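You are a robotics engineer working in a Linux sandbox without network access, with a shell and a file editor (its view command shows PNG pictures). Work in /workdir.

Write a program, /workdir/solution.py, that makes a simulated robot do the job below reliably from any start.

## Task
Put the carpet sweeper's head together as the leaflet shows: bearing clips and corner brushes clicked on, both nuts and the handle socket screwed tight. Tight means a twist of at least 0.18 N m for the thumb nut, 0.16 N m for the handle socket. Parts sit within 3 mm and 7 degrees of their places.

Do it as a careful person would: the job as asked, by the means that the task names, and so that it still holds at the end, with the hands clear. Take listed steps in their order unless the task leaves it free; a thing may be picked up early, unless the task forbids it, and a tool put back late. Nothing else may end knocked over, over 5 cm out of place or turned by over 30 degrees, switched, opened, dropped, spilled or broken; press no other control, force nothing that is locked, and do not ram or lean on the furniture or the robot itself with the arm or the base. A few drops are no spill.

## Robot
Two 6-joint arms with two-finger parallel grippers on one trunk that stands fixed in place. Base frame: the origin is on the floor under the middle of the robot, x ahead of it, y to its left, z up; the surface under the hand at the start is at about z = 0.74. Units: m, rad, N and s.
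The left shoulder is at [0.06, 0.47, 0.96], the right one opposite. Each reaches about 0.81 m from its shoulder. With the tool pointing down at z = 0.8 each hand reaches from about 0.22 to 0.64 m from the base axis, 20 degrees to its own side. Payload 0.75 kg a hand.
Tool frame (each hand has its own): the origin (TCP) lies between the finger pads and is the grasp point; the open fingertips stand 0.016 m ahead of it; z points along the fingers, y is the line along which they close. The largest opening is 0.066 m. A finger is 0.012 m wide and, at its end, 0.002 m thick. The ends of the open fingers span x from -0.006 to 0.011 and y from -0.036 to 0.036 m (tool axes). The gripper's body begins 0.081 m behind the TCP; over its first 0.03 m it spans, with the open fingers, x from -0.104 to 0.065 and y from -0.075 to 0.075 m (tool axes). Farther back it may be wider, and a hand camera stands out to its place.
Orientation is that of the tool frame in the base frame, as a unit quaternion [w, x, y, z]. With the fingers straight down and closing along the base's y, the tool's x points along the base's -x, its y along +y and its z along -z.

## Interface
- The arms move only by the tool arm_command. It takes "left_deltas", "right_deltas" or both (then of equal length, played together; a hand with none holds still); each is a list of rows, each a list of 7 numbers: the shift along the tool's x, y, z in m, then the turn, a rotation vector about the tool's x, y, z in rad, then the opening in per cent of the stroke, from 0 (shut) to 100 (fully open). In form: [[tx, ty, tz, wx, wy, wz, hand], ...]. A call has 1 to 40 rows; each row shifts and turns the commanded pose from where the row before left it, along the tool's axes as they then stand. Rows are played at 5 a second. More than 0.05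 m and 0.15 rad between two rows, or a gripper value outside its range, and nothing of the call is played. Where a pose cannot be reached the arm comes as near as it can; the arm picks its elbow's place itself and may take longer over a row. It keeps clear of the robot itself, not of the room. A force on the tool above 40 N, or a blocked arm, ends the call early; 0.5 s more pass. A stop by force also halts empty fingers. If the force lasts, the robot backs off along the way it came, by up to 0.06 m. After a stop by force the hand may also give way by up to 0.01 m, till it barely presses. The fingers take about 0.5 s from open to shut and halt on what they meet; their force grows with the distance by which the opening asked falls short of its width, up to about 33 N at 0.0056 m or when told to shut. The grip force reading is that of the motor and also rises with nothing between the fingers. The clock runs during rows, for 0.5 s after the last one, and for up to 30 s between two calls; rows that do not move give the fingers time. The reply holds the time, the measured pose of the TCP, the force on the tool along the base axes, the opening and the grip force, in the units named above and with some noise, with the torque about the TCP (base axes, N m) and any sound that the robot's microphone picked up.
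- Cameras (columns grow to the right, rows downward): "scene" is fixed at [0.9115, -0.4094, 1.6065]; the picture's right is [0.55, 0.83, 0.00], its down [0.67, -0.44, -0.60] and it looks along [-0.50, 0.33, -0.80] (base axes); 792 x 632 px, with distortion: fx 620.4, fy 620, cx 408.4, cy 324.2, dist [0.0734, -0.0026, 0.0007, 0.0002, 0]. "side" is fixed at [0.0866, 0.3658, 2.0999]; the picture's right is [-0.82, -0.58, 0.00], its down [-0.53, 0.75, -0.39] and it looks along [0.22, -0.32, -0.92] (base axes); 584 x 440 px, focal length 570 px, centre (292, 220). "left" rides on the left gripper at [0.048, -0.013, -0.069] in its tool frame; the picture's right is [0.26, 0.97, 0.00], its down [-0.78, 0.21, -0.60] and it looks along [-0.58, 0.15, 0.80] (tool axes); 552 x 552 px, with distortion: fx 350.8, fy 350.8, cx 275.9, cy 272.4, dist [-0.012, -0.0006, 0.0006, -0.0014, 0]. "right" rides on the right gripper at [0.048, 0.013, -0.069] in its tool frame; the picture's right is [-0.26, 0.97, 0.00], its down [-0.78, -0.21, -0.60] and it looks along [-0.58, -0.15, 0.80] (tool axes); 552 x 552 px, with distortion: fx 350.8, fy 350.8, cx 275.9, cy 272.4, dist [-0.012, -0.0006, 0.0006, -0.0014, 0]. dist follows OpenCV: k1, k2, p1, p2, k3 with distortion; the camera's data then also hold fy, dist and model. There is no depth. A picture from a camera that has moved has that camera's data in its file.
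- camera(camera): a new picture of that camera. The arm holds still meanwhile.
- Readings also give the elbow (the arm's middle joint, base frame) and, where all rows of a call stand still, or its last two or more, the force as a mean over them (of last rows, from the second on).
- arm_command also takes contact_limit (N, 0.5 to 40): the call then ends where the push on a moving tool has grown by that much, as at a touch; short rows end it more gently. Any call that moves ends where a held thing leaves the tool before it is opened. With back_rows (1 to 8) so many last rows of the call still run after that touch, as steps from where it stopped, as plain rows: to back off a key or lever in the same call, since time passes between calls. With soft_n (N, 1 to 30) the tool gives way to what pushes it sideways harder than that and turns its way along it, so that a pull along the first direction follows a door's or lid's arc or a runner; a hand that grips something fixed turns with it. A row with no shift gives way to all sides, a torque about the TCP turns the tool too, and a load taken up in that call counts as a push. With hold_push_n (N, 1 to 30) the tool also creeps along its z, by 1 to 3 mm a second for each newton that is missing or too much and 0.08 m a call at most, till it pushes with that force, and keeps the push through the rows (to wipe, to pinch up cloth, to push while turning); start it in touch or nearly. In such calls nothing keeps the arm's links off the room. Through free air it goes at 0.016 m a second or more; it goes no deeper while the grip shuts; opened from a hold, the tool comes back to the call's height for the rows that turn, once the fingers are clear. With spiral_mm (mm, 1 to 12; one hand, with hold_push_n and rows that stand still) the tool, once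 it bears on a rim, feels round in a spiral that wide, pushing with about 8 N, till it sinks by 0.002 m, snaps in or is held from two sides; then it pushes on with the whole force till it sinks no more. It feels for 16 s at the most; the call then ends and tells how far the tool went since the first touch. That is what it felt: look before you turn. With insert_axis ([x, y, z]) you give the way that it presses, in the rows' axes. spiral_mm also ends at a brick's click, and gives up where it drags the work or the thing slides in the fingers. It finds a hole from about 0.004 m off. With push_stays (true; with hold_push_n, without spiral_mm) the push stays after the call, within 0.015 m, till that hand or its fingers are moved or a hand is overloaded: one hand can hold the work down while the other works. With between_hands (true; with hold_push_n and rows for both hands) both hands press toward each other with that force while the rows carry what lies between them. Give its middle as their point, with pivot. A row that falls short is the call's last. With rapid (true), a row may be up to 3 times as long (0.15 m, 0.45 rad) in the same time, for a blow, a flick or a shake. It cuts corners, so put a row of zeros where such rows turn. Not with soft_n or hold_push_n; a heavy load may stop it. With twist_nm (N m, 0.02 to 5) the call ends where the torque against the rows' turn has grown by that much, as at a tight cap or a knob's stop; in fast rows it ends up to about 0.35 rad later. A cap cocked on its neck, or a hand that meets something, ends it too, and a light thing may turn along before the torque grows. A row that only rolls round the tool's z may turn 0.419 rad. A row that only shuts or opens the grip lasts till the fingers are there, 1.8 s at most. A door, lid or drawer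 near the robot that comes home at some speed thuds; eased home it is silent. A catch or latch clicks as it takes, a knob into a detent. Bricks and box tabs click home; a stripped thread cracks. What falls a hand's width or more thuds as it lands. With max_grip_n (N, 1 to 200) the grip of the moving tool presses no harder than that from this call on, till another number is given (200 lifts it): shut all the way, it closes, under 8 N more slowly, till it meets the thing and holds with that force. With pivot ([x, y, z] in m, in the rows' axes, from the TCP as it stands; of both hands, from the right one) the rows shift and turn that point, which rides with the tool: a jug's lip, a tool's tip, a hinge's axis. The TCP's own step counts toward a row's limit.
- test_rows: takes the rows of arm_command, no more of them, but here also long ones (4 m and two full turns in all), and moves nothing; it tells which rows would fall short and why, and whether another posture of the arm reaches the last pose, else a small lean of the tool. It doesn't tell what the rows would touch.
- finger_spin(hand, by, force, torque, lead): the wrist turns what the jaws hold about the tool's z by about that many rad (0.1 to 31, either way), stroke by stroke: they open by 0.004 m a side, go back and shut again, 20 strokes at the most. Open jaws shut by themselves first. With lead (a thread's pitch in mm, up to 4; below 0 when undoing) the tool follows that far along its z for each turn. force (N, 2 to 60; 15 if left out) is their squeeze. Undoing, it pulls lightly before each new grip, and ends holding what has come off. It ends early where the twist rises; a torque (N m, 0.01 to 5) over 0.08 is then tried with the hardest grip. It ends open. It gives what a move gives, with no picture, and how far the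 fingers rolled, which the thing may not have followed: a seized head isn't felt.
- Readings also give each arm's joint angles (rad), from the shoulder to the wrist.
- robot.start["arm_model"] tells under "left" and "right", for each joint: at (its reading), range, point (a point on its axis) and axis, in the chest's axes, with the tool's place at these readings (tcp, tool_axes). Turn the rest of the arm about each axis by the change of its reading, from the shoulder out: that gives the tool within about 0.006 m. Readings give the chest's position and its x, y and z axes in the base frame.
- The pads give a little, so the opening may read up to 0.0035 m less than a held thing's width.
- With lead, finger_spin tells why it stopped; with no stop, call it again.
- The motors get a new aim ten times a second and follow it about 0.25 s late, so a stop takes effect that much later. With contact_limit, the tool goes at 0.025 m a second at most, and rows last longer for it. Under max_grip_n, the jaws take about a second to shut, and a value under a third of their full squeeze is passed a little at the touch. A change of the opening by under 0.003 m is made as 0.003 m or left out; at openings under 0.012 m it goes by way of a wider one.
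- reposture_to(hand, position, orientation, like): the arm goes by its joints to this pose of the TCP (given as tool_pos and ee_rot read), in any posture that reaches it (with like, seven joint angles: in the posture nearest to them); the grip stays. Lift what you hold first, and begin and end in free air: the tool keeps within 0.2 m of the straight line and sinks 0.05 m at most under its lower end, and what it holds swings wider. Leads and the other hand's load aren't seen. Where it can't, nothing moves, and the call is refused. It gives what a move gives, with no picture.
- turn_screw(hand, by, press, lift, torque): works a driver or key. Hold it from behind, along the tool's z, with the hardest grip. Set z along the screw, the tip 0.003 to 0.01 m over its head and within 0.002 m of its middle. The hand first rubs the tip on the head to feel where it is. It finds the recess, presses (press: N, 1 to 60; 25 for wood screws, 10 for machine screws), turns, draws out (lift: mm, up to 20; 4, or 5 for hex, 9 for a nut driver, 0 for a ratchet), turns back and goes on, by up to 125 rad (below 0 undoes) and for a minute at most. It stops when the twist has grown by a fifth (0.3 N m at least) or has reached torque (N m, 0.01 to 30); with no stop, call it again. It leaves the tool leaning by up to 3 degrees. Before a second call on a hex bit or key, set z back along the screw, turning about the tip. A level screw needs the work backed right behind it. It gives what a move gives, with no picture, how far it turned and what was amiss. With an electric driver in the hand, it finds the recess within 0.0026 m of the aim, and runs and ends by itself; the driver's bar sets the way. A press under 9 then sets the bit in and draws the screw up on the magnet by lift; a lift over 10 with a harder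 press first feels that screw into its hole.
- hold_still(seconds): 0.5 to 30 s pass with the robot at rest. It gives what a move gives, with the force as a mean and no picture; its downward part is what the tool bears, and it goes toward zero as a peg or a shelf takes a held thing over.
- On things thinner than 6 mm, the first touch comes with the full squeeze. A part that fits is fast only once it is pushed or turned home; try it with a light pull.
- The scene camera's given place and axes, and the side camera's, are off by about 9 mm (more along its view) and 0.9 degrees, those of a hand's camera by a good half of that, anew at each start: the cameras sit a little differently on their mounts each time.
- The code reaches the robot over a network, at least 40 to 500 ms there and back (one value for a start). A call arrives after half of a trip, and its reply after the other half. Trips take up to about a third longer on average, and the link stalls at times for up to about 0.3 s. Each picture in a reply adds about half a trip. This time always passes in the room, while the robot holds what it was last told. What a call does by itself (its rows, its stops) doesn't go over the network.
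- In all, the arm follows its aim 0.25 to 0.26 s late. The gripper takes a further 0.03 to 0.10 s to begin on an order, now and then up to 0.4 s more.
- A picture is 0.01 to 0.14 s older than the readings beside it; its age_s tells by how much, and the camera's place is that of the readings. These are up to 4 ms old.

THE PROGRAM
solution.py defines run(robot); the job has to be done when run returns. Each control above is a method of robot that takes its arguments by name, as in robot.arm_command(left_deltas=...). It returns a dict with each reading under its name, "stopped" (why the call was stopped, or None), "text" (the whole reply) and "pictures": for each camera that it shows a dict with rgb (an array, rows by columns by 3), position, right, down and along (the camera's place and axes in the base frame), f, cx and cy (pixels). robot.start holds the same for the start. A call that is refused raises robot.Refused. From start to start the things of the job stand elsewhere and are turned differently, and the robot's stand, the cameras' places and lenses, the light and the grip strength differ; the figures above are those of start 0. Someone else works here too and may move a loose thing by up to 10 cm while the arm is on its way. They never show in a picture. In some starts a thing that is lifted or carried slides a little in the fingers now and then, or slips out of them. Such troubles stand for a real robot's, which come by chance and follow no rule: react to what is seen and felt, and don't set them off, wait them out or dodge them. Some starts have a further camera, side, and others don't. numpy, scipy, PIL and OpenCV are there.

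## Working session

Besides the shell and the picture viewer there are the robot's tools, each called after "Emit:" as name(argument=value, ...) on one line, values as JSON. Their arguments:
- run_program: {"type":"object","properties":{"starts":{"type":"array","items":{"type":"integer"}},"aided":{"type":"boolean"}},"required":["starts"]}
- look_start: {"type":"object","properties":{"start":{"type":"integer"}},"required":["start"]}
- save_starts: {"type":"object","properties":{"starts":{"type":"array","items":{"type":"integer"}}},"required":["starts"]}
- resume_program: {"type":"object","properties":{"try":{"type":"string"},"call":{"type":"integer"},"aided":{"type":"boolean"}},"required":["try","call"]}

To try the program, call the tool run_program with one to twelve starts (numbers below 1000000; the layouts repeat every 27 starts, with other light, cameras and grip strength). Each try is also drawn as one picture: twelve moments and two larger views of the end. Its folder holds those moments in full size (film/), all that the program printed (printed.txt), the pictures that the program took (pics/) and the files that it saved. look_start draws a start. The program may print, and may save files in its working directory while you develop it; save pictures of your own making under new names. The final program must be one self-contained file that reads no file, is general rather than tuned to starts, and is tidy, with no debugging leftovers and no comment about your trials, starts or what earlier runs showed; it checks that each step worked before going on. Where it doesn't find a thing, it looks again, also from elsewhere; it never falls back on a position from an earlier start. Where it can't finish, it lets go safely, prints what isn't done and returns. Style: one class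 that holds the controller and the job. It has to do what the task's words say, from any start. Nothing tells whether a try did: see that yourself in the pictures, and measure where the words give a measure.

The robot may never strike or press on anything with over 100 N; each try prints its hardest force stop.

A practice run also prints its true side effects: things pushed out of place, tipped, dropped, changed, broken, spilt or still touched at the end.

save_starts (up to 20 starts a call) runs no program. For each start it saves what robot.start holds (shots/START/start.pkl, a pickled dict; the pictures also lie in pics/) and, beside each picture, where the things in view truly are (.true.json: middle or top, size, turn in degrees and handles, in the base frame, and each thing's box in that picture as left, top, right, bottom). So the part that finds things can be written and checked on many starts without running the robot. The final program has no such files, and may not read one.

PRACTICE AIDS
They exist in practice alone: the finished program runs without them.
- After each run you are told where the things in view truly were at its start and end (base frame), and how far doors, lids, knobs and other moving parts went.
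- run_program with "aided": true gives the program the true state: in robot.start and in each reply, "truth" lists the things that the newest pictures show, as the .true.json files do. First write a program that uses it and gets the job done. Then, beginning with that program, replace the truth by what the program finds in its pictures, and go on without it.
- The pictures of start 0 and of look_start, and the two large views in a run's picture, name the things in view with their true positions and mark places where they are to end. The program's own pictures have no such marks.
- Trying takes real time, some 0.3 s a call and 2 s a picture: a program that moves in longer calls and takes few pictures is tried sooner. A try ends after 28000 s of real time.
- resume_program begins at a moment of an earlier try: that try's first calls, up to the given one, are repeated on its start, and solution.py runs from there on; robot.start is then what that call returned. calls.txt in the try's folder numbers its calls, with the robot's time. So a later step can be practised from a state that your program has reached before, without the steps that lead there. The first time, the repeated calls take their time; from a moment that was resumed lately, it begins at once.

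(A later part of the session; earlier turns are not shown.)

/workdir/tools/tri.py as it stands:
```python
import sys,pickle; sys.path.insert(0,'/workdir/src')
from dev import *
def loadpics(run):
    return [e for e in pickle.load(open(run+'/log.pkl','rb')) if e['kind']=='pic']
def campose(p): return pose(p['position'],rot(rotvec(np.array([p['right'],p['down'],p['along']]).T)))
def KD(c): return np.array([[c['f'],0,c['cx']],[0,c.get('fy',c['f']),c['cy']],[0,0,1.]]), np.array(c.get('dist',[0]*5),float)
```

```bash
cd /workdir; cat tools/models0.py tools/fit0.py tools/fit1.py tools/draw.py
```

```text
from vision import *
MAT,TABLE,DARK,WOOD,YELLOW,BLUE,RED,METAL,CREAM,BRASS,GREY,ANY=range(12)
PM=(-1,1)
P=dict(bx=87,by=99.5,H=34,S=93.5,px=80,py=126.5,pz=24.6,pr=3,bl=65,bo=113,bI=103,bh=14,no=101,ni=91,nl=84,bi=72,iw=70,iw2=73,ow=96.5,ex=87,ex2=72.5,ey=133.6,ez=13,ez0=9,ws=32.4,w=3.1,sz=23,wb=6,fx=19,fz=8,fz0=6,
 cr=7,cz=54,sr=3,bp=2.5,b0=14,b1=22,b00=0,g0=20,g1=22,g2=27,g3=29,gy=64,gz=32,
 mx0=-230,mx1=120,my0=-430,my1=430,
 wcx=-25.5,wcy=-220,wcw=12,wc0=10.5,wc1=14.5,wch=27,rcx=65,rcy=-310,rcw=12,rc0=68,rc1=72,rch=27,
 ycx=-140,ycy=-60,ycw=20,yc0=42,yc1=52,ych=10,ycH=14,ycw0=13,ccx=-140,ccy=160,cc0=50,cc1=62,ccw=12,ccg=2.5,cch=14,
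 rr=11,rl=64,ra=2.5,rcr=7,rcl=77,wr=23,ww=6,whr=15,whw=6.5,wbr=5,wbw=9,wa=2.5,
 kz=8,kx=4.5,ky=2,kl=11,kly=4.5,ph=34,pt=2,ptw=4,ptx=15,cb=27,cpl=66,cpt=1.2,cpi=58,hr=8,hh=37,hw=13,hx=92,hy=104.5,hhr=4,hrx=92.5,yt=6,ybr=11,ybz=20,ysr=4,yhr=4,nr=13.2,nh=3,kr=11,kL=35,kh=4,kH=8)
def build(P):
    class p: pass
    p.__dict__  # noqa
    for k,v in P.items(): setattr(p,k,v)
    S={}
    f=[]
    for s in PM:
        f+=[box((s*p.bi,s*p.bx),(-p.by,p.by),(p.b00,p.H),DARK),box((s*p.fx,s*p.bi),(-p.iw,p.iw),(p.fz0,p.fz),DARK),
            cylinder(2,(p.H,p.cz),p.cr,DARK,(s*80,0)),cylinder(2,(p.cz,p.S),p.sr,METAL,(s*80,0)),
            box((-p.ex,-p.ex2),(s*p.by,s*p.ey),(p.ez0,p.ez),DARK),cylinder(2,(p.ez,p.pz),p.pr,METAL,(-p.px,s*p.py)),
            box((s*p.bx,s*(p.bx+p.bp)),(-p.by-p.bp,p.by+p.bp),(p.b0,p.b1),DARK),box((-p.bx,p.bx),(s*p.by,s*(p.by+p.bp)),(p.b0,p.b1),DARK),
            box((-p.bi,p.bi),(s*p.iw,s*p.iw2),(p.wb,p.sz),DARK),box((-p.bi,p.bi),(s*p.ow,s*p.by),(p.wb,p.sz),DARK),
            box((-p.ws+p.w,p.ws-p.w),(s*p.ow,s*p.by),(p.sz,p.H),DARK)]
        for t in PM:
            f+=[box((t*(p.ws+p.w),t*p.bi),(s*p.ow,s*p.by),(p.sz,p.H),DARK),box((t*(p.ws+p.w),t*p.bi),(s*p.iw,s*p.iw2),(p.sz,p.H),DARK),box((t*p.w,t*(p.ws-p.w)),(s*p.iw,s*p.iw2),(p.sz,p.H),DARK),
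                box((t*p.g0,t*p.g1),(s*p.gy,s*p.iw),(p.fz,p.gz),DARK),box((t*p.g2,t*p.g3),(s*p.gy,s*p.iw),(p.fz,p.gz),DARK)]
    S['frame']=f
    m=[box((p.mx0,p.mx1),(p.my0,p.my1),(-0.3,0),MAT),box((p.mx0,p.mx1),(p.my0,p.my1),(-8,-0.3),WOOD)]
    for s in PM:
        m+=[box((s*p.ni,s*p.no),(-p.nl,p.nl),(0,p.bh),WOOD),box((-p.bl,p.bl),(s*p.bI,s*p.bo),(0,p.bh),WOOD)]
        m+=[box((p.wcx-p.wcw,p.wcx+p.wcw),(p.wcy-58*i+s*p.wc0,p.wcy-58*i+s*p.wc1),(0,p.wch),WOOD) for i in range(4)]
        m+=[box((p.rcx-p.rcw,p.rcx+p.rcw),(p.rcy+s*p.rc0,p.rcy+s*p.rc1),(0,p.rch),WOOD),box((p.ycx-p.ycw,p.ycx+p.ycw),(p.ycy+s*p.yc0,p.ycy+s*p.yc1),(0,p.ych),WOOD)]
        m+=[box((p.ccx-60*i+t*p.ccg,p.ccx-60*i+t*p.ccw),(p.ccy+s*p.cc0,p.ccy+s*p.cc1),(0,p.cch),WOOD) for i in range(2) for t in PM]
    S['board']=m
    S['roller']=[cylinder(1,(-p.rl,p.rl),p.rr,WOOD),cylinder(1,(-80,80),p.ra,METAL),cylinder(1,(-p.rl+3,p.rl-3),18,ANY,edges=False)]+[cylinder(1,(s*p.rcl,s*92),p.rcr,DARK) for s in PM]
    S['wheel']=[cylinder(1,(-p.ww,p.ww),p.wr,DARK),cylinder(1,(-p.whw,p.whw),p.whr,CREAM),cylinder(1,(-p.wbw,p.wbw),p.wbr,CREAM),cylinder(1,(-14.5,14.5),p.wa,METAL)]
    S['clip']=[box((-11,11),(-4.5,4.5),(p.kz-14,14),YELLOW)]+[box((s*p.kx,s*p.kl),(t*p.ky,t*p.kly),(-14,p.kz-14),YELLOW) for s in PM for t in PM]
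    S['pan']=[box((-19,19),(-68.5,68.5),(-23,-21),BLUE),box((-p.ptx,p.ptx),(-p.ptw,p.ptw),(-21,23),BLUE)]+[b for s in PM for b in(box((s*(19-p.pt),s*19),(-68.5,68.5),(-21,p.ph-23),BLUE),box((p.pt-19,19-p.pt),(s*(68.5-p.pt),s*68.5),(-21,p.ph-23),BLUE))]
    S['comb']=[box((-3.5,3.5),(-69,69),(p.cb-20,20),GREY),box((-p.cpt,p.cpt),(-p.cpi,p.cpi),(-14,p.cb-20),ANY,False)]+[box((-p.cpt,p.cpt),(s*p.cpi,s*p.cpl),(-20,p.cb-20),GREY) for s in PM]
    S['brush']=[cylinder(2,(-5,11),p.hr,CREAM),cylinder(2,(-11,-5),17,ANY,edges=False)]
    S['hood']=[box((-p.hx,p.hx),(-p.hy,p.hy),(-24.5,p.hh-24.5),RED),box((-p.hrx,p.hrx),(-p.hw,p.hw),(p.hh-24.5,24.5),RED)]+[cylinder(2,(24,24.55),p.hhr,DARK,(s*80,0)) for s in PM]
    S['yoke']=[box((-12,12),(-92,92),(-17,p.yt-17),METAL),cylinder(2,(p.yt-17,p.ybz-17),p.ybr,METAL),cylinder(2,(p.ybz-17,17),p.ysr,METAL)]+[cylinder(2,(p.yt-17.5,p.yt-16.95),p.yhr,DARK,(0,s*80)) for s in PM]
    S['nut']=[cylinder(2,(-7,7),p.nr,BRASS),cylinder(2,(-7.05,7.05),p.nh,DARK)]
    S['socket']=[cylinder(2,(-p.kL,p.kL),p.kr,DARK),cylinder(2,(-p.kL-.05,0),p.kh,ANY),cylinder(2,(0,p.kL+.05),p.kH,ANY)]
    return S
import sys; sys.path.insert(0,'/workdir/tools')
from tri import *
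from models0 import *
from draw import *
E=loadpics('runs/005_start3')[:39]
free={}
for h in('left','right'):
    m=np.percentile([e['pic']['rgb'].max(2) for e in E if e['c']==h],80,axis=0)
    m=(m<62).astype(np.uint8); m=cv2.morphologyEx(m,cv2.MORPH_OPEN,np.ones((5,5))); n,l,st,_=cv2.connectedComponentsWithStats(m)
    out=np.zeros_like(m)
    for i in range(1,n):
        if st[i,4]>5000: cv2.fillConvexPoly(out,cv2.convexHull(np.argwhere(l==i)[:,::-1].astype(np.int32)),1)
    free[h]=1-cv2.dilate(out,np.ones((13,13)))
V=[View(e['pic']) for e in E]
for v,e in zip(V,E): v.free&=free[e['c']]; v.hand=e['c']
S={k:Shape(v) for k,v in build(P).items()}
B=[Body(pose([.505,.025,.748]),S['board'],'board'),Body(pose([.505,.025,.748]),S['frame'],'frame'),Body(pose([.57,-.285,.773]),S['roller'],'roller')]
B+=[Body(pose([.4795,-.195-.058*i,.773]),S['wheel'],'wheel') for i in range(4)]
B+=[Body(pose([x,.365,.771]),S['pan'],'pan') for x in(.302,.372)]+[Body(pose([x,.185,.771]),S['comb'],'comb') for x in(.305,.365)]
B+=[Body(pose([.52,.325,.7725]),S['hood'],'hood'),Body(pose([.365,-.035,.775]),S['yoke'],'yoke'),Body(pose([.272,.041,.755]),S['nut'],'nut')]
B+=[Body(pose([.295,-.294,.759]),S['brush'],'brush'),Body(pose([.277,-.386,.759]),S['brush'],'brush')]
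B+=[Body(pose([.426,-.182,.7525],rz(np.radians(175-90+180))@rx(np.pi/2)),S['clip'],'clip'),Body(pose([.587,-.16,.7525],rz(np.radians(63+90))@rx(np.pi/2)),S['clip'],'clip')]
def coarse(v,bodies):
    # best image shift and roll of the model's edges over the gradient
    gx=cv2.Sobel(v.tone,cv2.CV_32F,1,0)/4; gy=cv2.Sobel(v.tone,cv2.CV_32F,0,1)/4
    G=[Edges(v,b,bodies,1,6) for b in bodies]; G=[g for g in G if g.count]
    uv=np.vstack([g.uv for g in G]); n=np.vstack([g.normal for g in G])
    maps=[]
    for a in np.arange(8)*np.pi/8:
        m=np.linalg.norm(gx*np.cos(a)+gy*np.sin(a),axis=2)-np.linalg.norm(-gx*np.sin(a)+gy*np.cos(a),axis=2)-.03; m=np.maximum(m,0); m=m/(m+.15)*v.free
        maps.append(np.pad(cv2.GaussianBlur(cv2.dilate(m.astype(np.float32),np.ones((3,3))),(0,0),2),80))
    k=np.round(np.arctan2(n[:,1],n[:,0])%np.pi/(np.pi/8)).astype(int)%8; best=(0,)
    for r in np.arange(-.12,.121,.015):
      for s in (.92,.96,1,1.04,1.08):
        q=np.round((uv-v.c)@rz(r)[:2,:2].T*s+v.c).astype(int).clip(0,551)
        acc=sum(maps[kk][y+10:y+151:2,x+10:x+151:2] for kk,(x,y) in zip(k,q))
        if acc.max()>best[0]: i=np.unravel_index(acc.argmax(),acc.shape); best=(acc.max(),(uv-v.c)@rz(r)[:2,:2].T*s+v.c+[i[1]*2-70,i[0]*2-70])
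    W=np.vstack([apply(g.body.T,g.P) for g in G]); Ti=inv(v.T)
    ok,r,t=cv2.solvePnP(W,best[1],np.array([[v.f[0],0,v.c[0]],[0,v.f[1],v.c[1]],[0,0,1]]),v.dist,rotvec(Ti[:3,:3]).reshape(3,1).copy(),Ti[:3,3].reshape(3,1).copy(),True)
    v.T=inv(pose(t.ravel(),rot(r)))
if __name__=='__main__':
    for i,v in enumerate(V):
        t=time.time(); coarse(v,B)
        G=fit([v],B,B,{v:spread(v.told,.03,.1)},(14,8,4)); n=sum(g.count for g in G)
        print(i,v.hand,gap(v.told,v.T),n,round(sum(g.support()*g.count for g in G)/n,2),round(time.time()-t,1))
    pickle.dump([v.T for v in V],open('v/cams0.pkl','wb'))
    ids=[0,4,10,12,14,16,30,32,36]
    mosaic([overlay(V[i],B,s=1.2) for i in ids],3,'v/a.png',ids)
import sys; sys.path.insert(0,'/workdir/tools')
from fit0 import *
from scipy.optimize import least_squares
for v,T in zip(V,pickle.load(open('v/cams0.pkl','rb'))): v.T=T
for v in V: v.q=ik(v.hand,v.told@inv(CAM[v.hand]))
def kinfit(ids,h,verbose=True):
    def model(x,v):
        q=v.q+x[:6]; T,Pn,A=chain(h,q)
        arm=lambda k,p:np.cross(p-Pn[k],[0,0,-1])@A[k]
        com=(Pn[3]+T[:3,3])/2
        q=q+np.array([0,x[12]*(arm(1,com)+arm(1,Pn[2])*1.5),x[13]*arm(2,com),x[14]*arm(3,com),x[15]*arm(4,com),0])
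        return fk(h,q)@CAM[h]@step_of(x[6:12])
    def res(x): return np.concatenate([gap(model(x,V[i]),V[i].T)/([.001]*3+[.005]*3) for i in ids]+[x/np.array([.05]*6+[.005]*3+[.01]*3+[.2]*4)])
    s=least_squares(res,np.zeros(16),loss='soft_l1')
    if verbose:
        print(h,s.x)
        for i in ids: print(i,gap(model(s.x,V[i]),V[i].T)*1000,V[i].q.round(2))
    return lambda v:model(s.x,v)
def ba(P,B,V,priors,reach,free=True):
    names=list(P); S0={k:Shape(v) for k,v in build(P).items()}
    for b in B: b.shape=S0[b.name]
    G=[Edges(v,b,B,reach,4) for v in V for b in B]; G=[g for g in G if g.count]
    arr=lambda P:{k:(np.array([s[1] for s in v]),np.array([s[2] for s in v])) for k,v in build(P).items()}
    A0=arr(P); dA={k:[] for k in A0}
    for j,n in enumerate(names):
        A=arr({**P,n:P[n]+.1})
        for k in A:
            dc,dh=(A[k][0]-A0[k][0])*10,(A[k][1]-A0[k][1])*10
            if np.abs(dc).max()+np.abs(dh).max()>1e-9: dA[k].append((j,dc,dh))
    at={b:np.arange(6)+6*i+len(names) for i,b in enumerate(priors)}; N=len(names)+6*len(at)
    for sigma in np.geomspace(max(reach/2,1),max(reach/6,.8),5):
        H=np.zeros((N,N)); g=np.zeros(N); A=arr(P)
        H[:len(names),:len(names)]+=np.eye(len(names))*(1/1.0**2 if free else 1e6)
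        for b,(T,W) in priors.items(): H[np.ix_(at[b],at[b])]+=W; g[at[b]]+=W@gap(T,b.T)
        for e in G:
            c,h=A[e.body.name]; e.P=c[e.solid]+e.u*h[e.solid]
            r,w,Jb,Jc=e.linear(sigma); w=w/(4*sigma**2)
            js=[j for j,_,_ in dA[e.body.name]]; Jp=np.stack([((dc[e.solid]+e.u*dh[e.solid])*Jb[:,:3]).sum(1) for _,dc,dh in dA[e.body.name]],1)
            J=np.hstack([Jp,Jb,Jc]); ix=np.concatenate([js,at[e.body],at[e.view]])
            H[np.ix_(ix,ix)]+=J.T@(w[:,None]*J); g[ix]+=J.T@(w*r)
        d=-np.linalg.solve(H,g)
        for j,n in enumerate(names): P[n]+=d[j]
        for b in at: b.T=b.T@step_of(d[at[b]])
    print(reach,sum(g.support()*g.count for g in G)/sum(g.count for g in G))
if __name__=='__main__':
    good={'left':[0,1,2,3,4,5,6,7,9,11,17,19],'right':[20,21,22,24,25,26,27,28,29,35,37]}
    pri={b:spread(b.T,[.0004,.0004,.0003],.004) for b in B}
    pri[B[0]]=spread(B[0].T,1e-5,1e-5); pri[B[1]]=spread(B[1].T,[.002,.002,1e-5],[1e-4,1e-4,.01])
    for it in range(2):
        M={h:kinfit(good[h],h,False) for h in good}
        for i,v in enumerate(V):
            if i not in good[v.hand]: v.T=M[v.hand](v)
            pri[v]=spread(M[v.hand](v),.003,.012)
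        for reach in (14,10,7,5,4): ba(P,B,V,pri,reach,reach<14)
        good={h:[i for i,v in enumerate(V) if v.hand==h] for h in good}
    for h in good: kinfit(good[h],h)
    print({k:round(float(v),1) for k,v in P.items()})
    pickle.dump((P,[v.T for v in V],[b.T for b in B]),open('v/ba1.pkl','wb'))
    ids=[0,4,10,12,14,16,30,32,36]
    mosaic([overlay(V[i],B,s=1.15) for i in ids],3,'v/a.png',ids)
from vision import *
def overlay(view,bodies,others=None,s=2,crop=None,gamma=0.65,groups=None):
    im=cv2.resize(((view.rgb[:,:,::-1]/255.)**gamma*255).astype(np.uint8),None,fx=s,fy=s,interpolation=cv2.INTER_CUBIC)
    for b in bodies:
        e=Edges(view,b,bodies if others is None else others,3,spacing=1.5)
        if not e.count: continue
        w=e.linear(1.0)[1]
        for (u,v),k in zip(e.uv,w): cv2.circle(im,(int((u+.5)*s*16-8),int((v+.5)*s*16-8)),12,(0,255,0) if k>.4 else (255,0,255),-1,cv2.LINE_AA,4)
    if crop: im=im[int(crop[1]*s):int(crop[3]*s),int(crop[0]*s):int(crop[2]*s)]
    return im
def mosaic(ims,ncol,out,labels=None):
    H=max(i.shape[0] for i in ims); W=max(i.shape[1] for i in ims)
    n=-(-len(ims)//ncol); M=np.zeros((n*H,ncol*W,3),np.uint8)
    for k,i in enumerate(ims):
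        i=i.copy()
        if labels: cv2.putText(i,str(labels[k]),(5,18),0,0.6,(0,255,255),2)
        M[k//ncol*H:k//ncol*H+i.shape[0],k%ncol*W:k%ncol*W+i.shape[1]]=i
    cv2.imwrite(out,M)
```

```bash
cd /workdir; ls start0/pics shots/3 shots/3/pics; python3 tools/mos.py v/a.png 2 1.0 start0/pics/000_scene.png start0/pics/000_right.png start0/pics/000_left.png start0/pics/000_side.png; cat tools/mos.py tools/zoom.py tools/tri.py tools/dump.py
```

```text
shots/3:
pics
start.pkl

shots/3/pics:
000_left.json
000_left.png
000_left.true.json
000_right.json
000_right.png
000_right.true.json
000_scene.json
000_scene.png
000_scene.true.json
000_side.json
000_side.png
000_side.true.json

start0/pics:
000_left.json
000_left.png
000_right.json
000_right.png
000_scene.json
000_scene.png
000_side.json
000_side.png
import sys, cv2, numpy as np
out=sys.argv[1]; ncol=int(sys.argv[2]); s=float(sys.argv[3]); fs=sys.argv[4:]
ims=[]
for f in fs:
    im=cv2.imread(f); im=cv2.resize(im,None,fx=s,fy=s,interpolation=cv2.INTER_CUBIC if s>1 else cv2.INTER_AREA)
    cv2.putText(im,f.split('/')[-1][:-4],(5,18),0,0.6,(0,255,255),2); ims.append(im)
H=max(i.shape[0] for i in ims); W=max(i.shape[1] for i in ims)
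n=-(-len(ims)//ncol); M=np.zeros((n*H,ncol*W,3),np.uint8)
for k,i in enumerate(ims): M[k//ncol*H:k//ncol*H+i.shape[0],k%ncol*W:k%ncol*W+i.shape[1]]=i
cv2.imwrite(out,M)
import sys, cv2, numpy as np
# zoom.py out gamma scale file:x0,y0,x1,y1 ...
out=sys.argv[1]; g=float(sys.argv[2]); s=float(sys.argv[3]); ims=[]
for a in sys.argv[4:]:
    f,b=a.split(':'); x0,y0,x1,y1=map(int,b.split(','))
    im=cv2.imread(f)[y0:y1,x0:x1]/255.
    im=np.clip(im*(1/g),0,1)**0.6
    im=(np.clip(cv2.resize(im,None,fx=s,fy=s,interpolation=cv2.INTER_CUBIC),0,1)*255).astype(np.uint8)
    for x in range((x0+19)//20*20,x1,20): cv2.line(im,(int((x-x0+.5)*s),0),(int((x-x0+.5)*s),8),(0,255,255)); cv2.putText(im,str(x),(int((x-x0)*s)-10,20),0,.4,(0,255,255))
    for y in range((y0+19)//20*20,y1,20): cv2.line(im,(0,int((y-y0+.5)*s)),(8,int((y-y0+.5)*s)),(0,255,255)); cv2.putText(im,str(y),(10,int((y-y0)*s)+5),0,.4,(0,255,255))
    ims.append(im)
W=max(i.shape[1] for i in ims)
cv2.imwrite(out,np.vstack([np.pad(i,((0,4),(0,W-i.shape[1]),(0,0))) for i in ims]))
import sys,pickle; sys.path.insert(0,'/workdir/src')
from dev import *
def loadpics(run):
    return [e for e in pickle.load(open(run+'/log.pkl','rb')) if e['kind']=='pic']
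def campose(p): return pose(p['position'],rot(rotvec(np.array([p['right'],p['down'],p['along']]).T)))
def KD(c): return np.array([[c['f'],0,c['cx']],[0,c.get('fy',c['f']),c['cy']],[0,0,1.]]), np.array(c.get('dist',[0]*5),float)
import sys,pickle,cv2,os
run=sys.argv[1]; L=pickle.load(open(run+'/log.pkl','rb')); os.makedirs(run+'/p',exist_ok=True); k=0
for e in L:
    if e['kind']=='pic': cv2.imwrite(f"{run}/p/{k:02d}{e['c'][0]}.png",e['pic']['rgb'][:,:,::-1]); k+=1
print(k)
```

View /workdir/v/a.png

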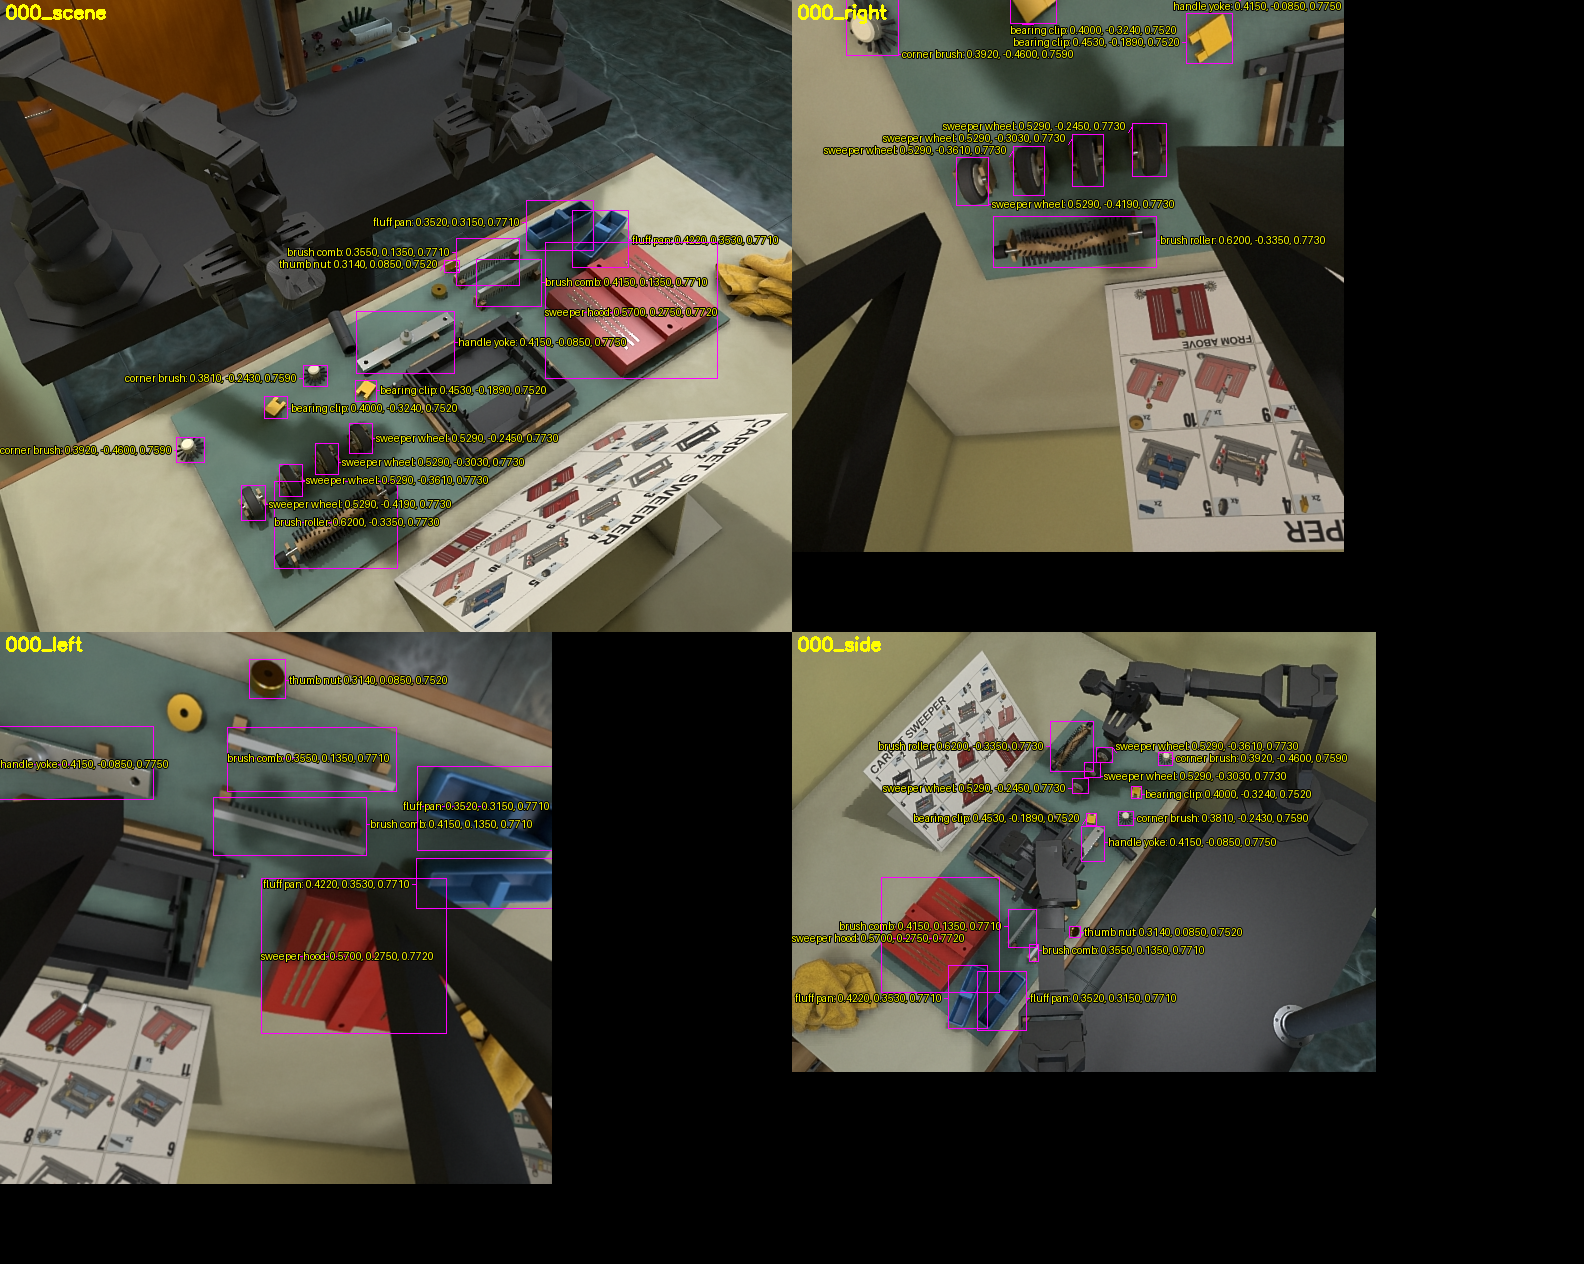

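```bash
cd /workdir; python3 tools/mos.py v/a.png 5 0.72 runs/005_start3/p/0[0-9]l.png runs/005_start3/p/1[0-9]l.png;  python3 tools/mos.py v/b.png 5 0.72 runs/005_start3/p/2[0-9]r.png runs/005_start3/p/3[0-9]r.png; ls runs/003_start0/p runs/004_start0/p runs/006_start3/p; ls v
```

```text
runs/006_start3/p:
00l.png
01l.png
02r.png
03r.png
04r.png
05r.png
06r.png
07r.png
a.png
b.png
ba1.pkl
cams0.pkl
m0.png
m12.png
m18.png
m24.png
m6.pngls: cannot access 'runs/003_start0/p': No such file or directory
ls: cannot access 'runs/004_start0/p': No such file or directory
```

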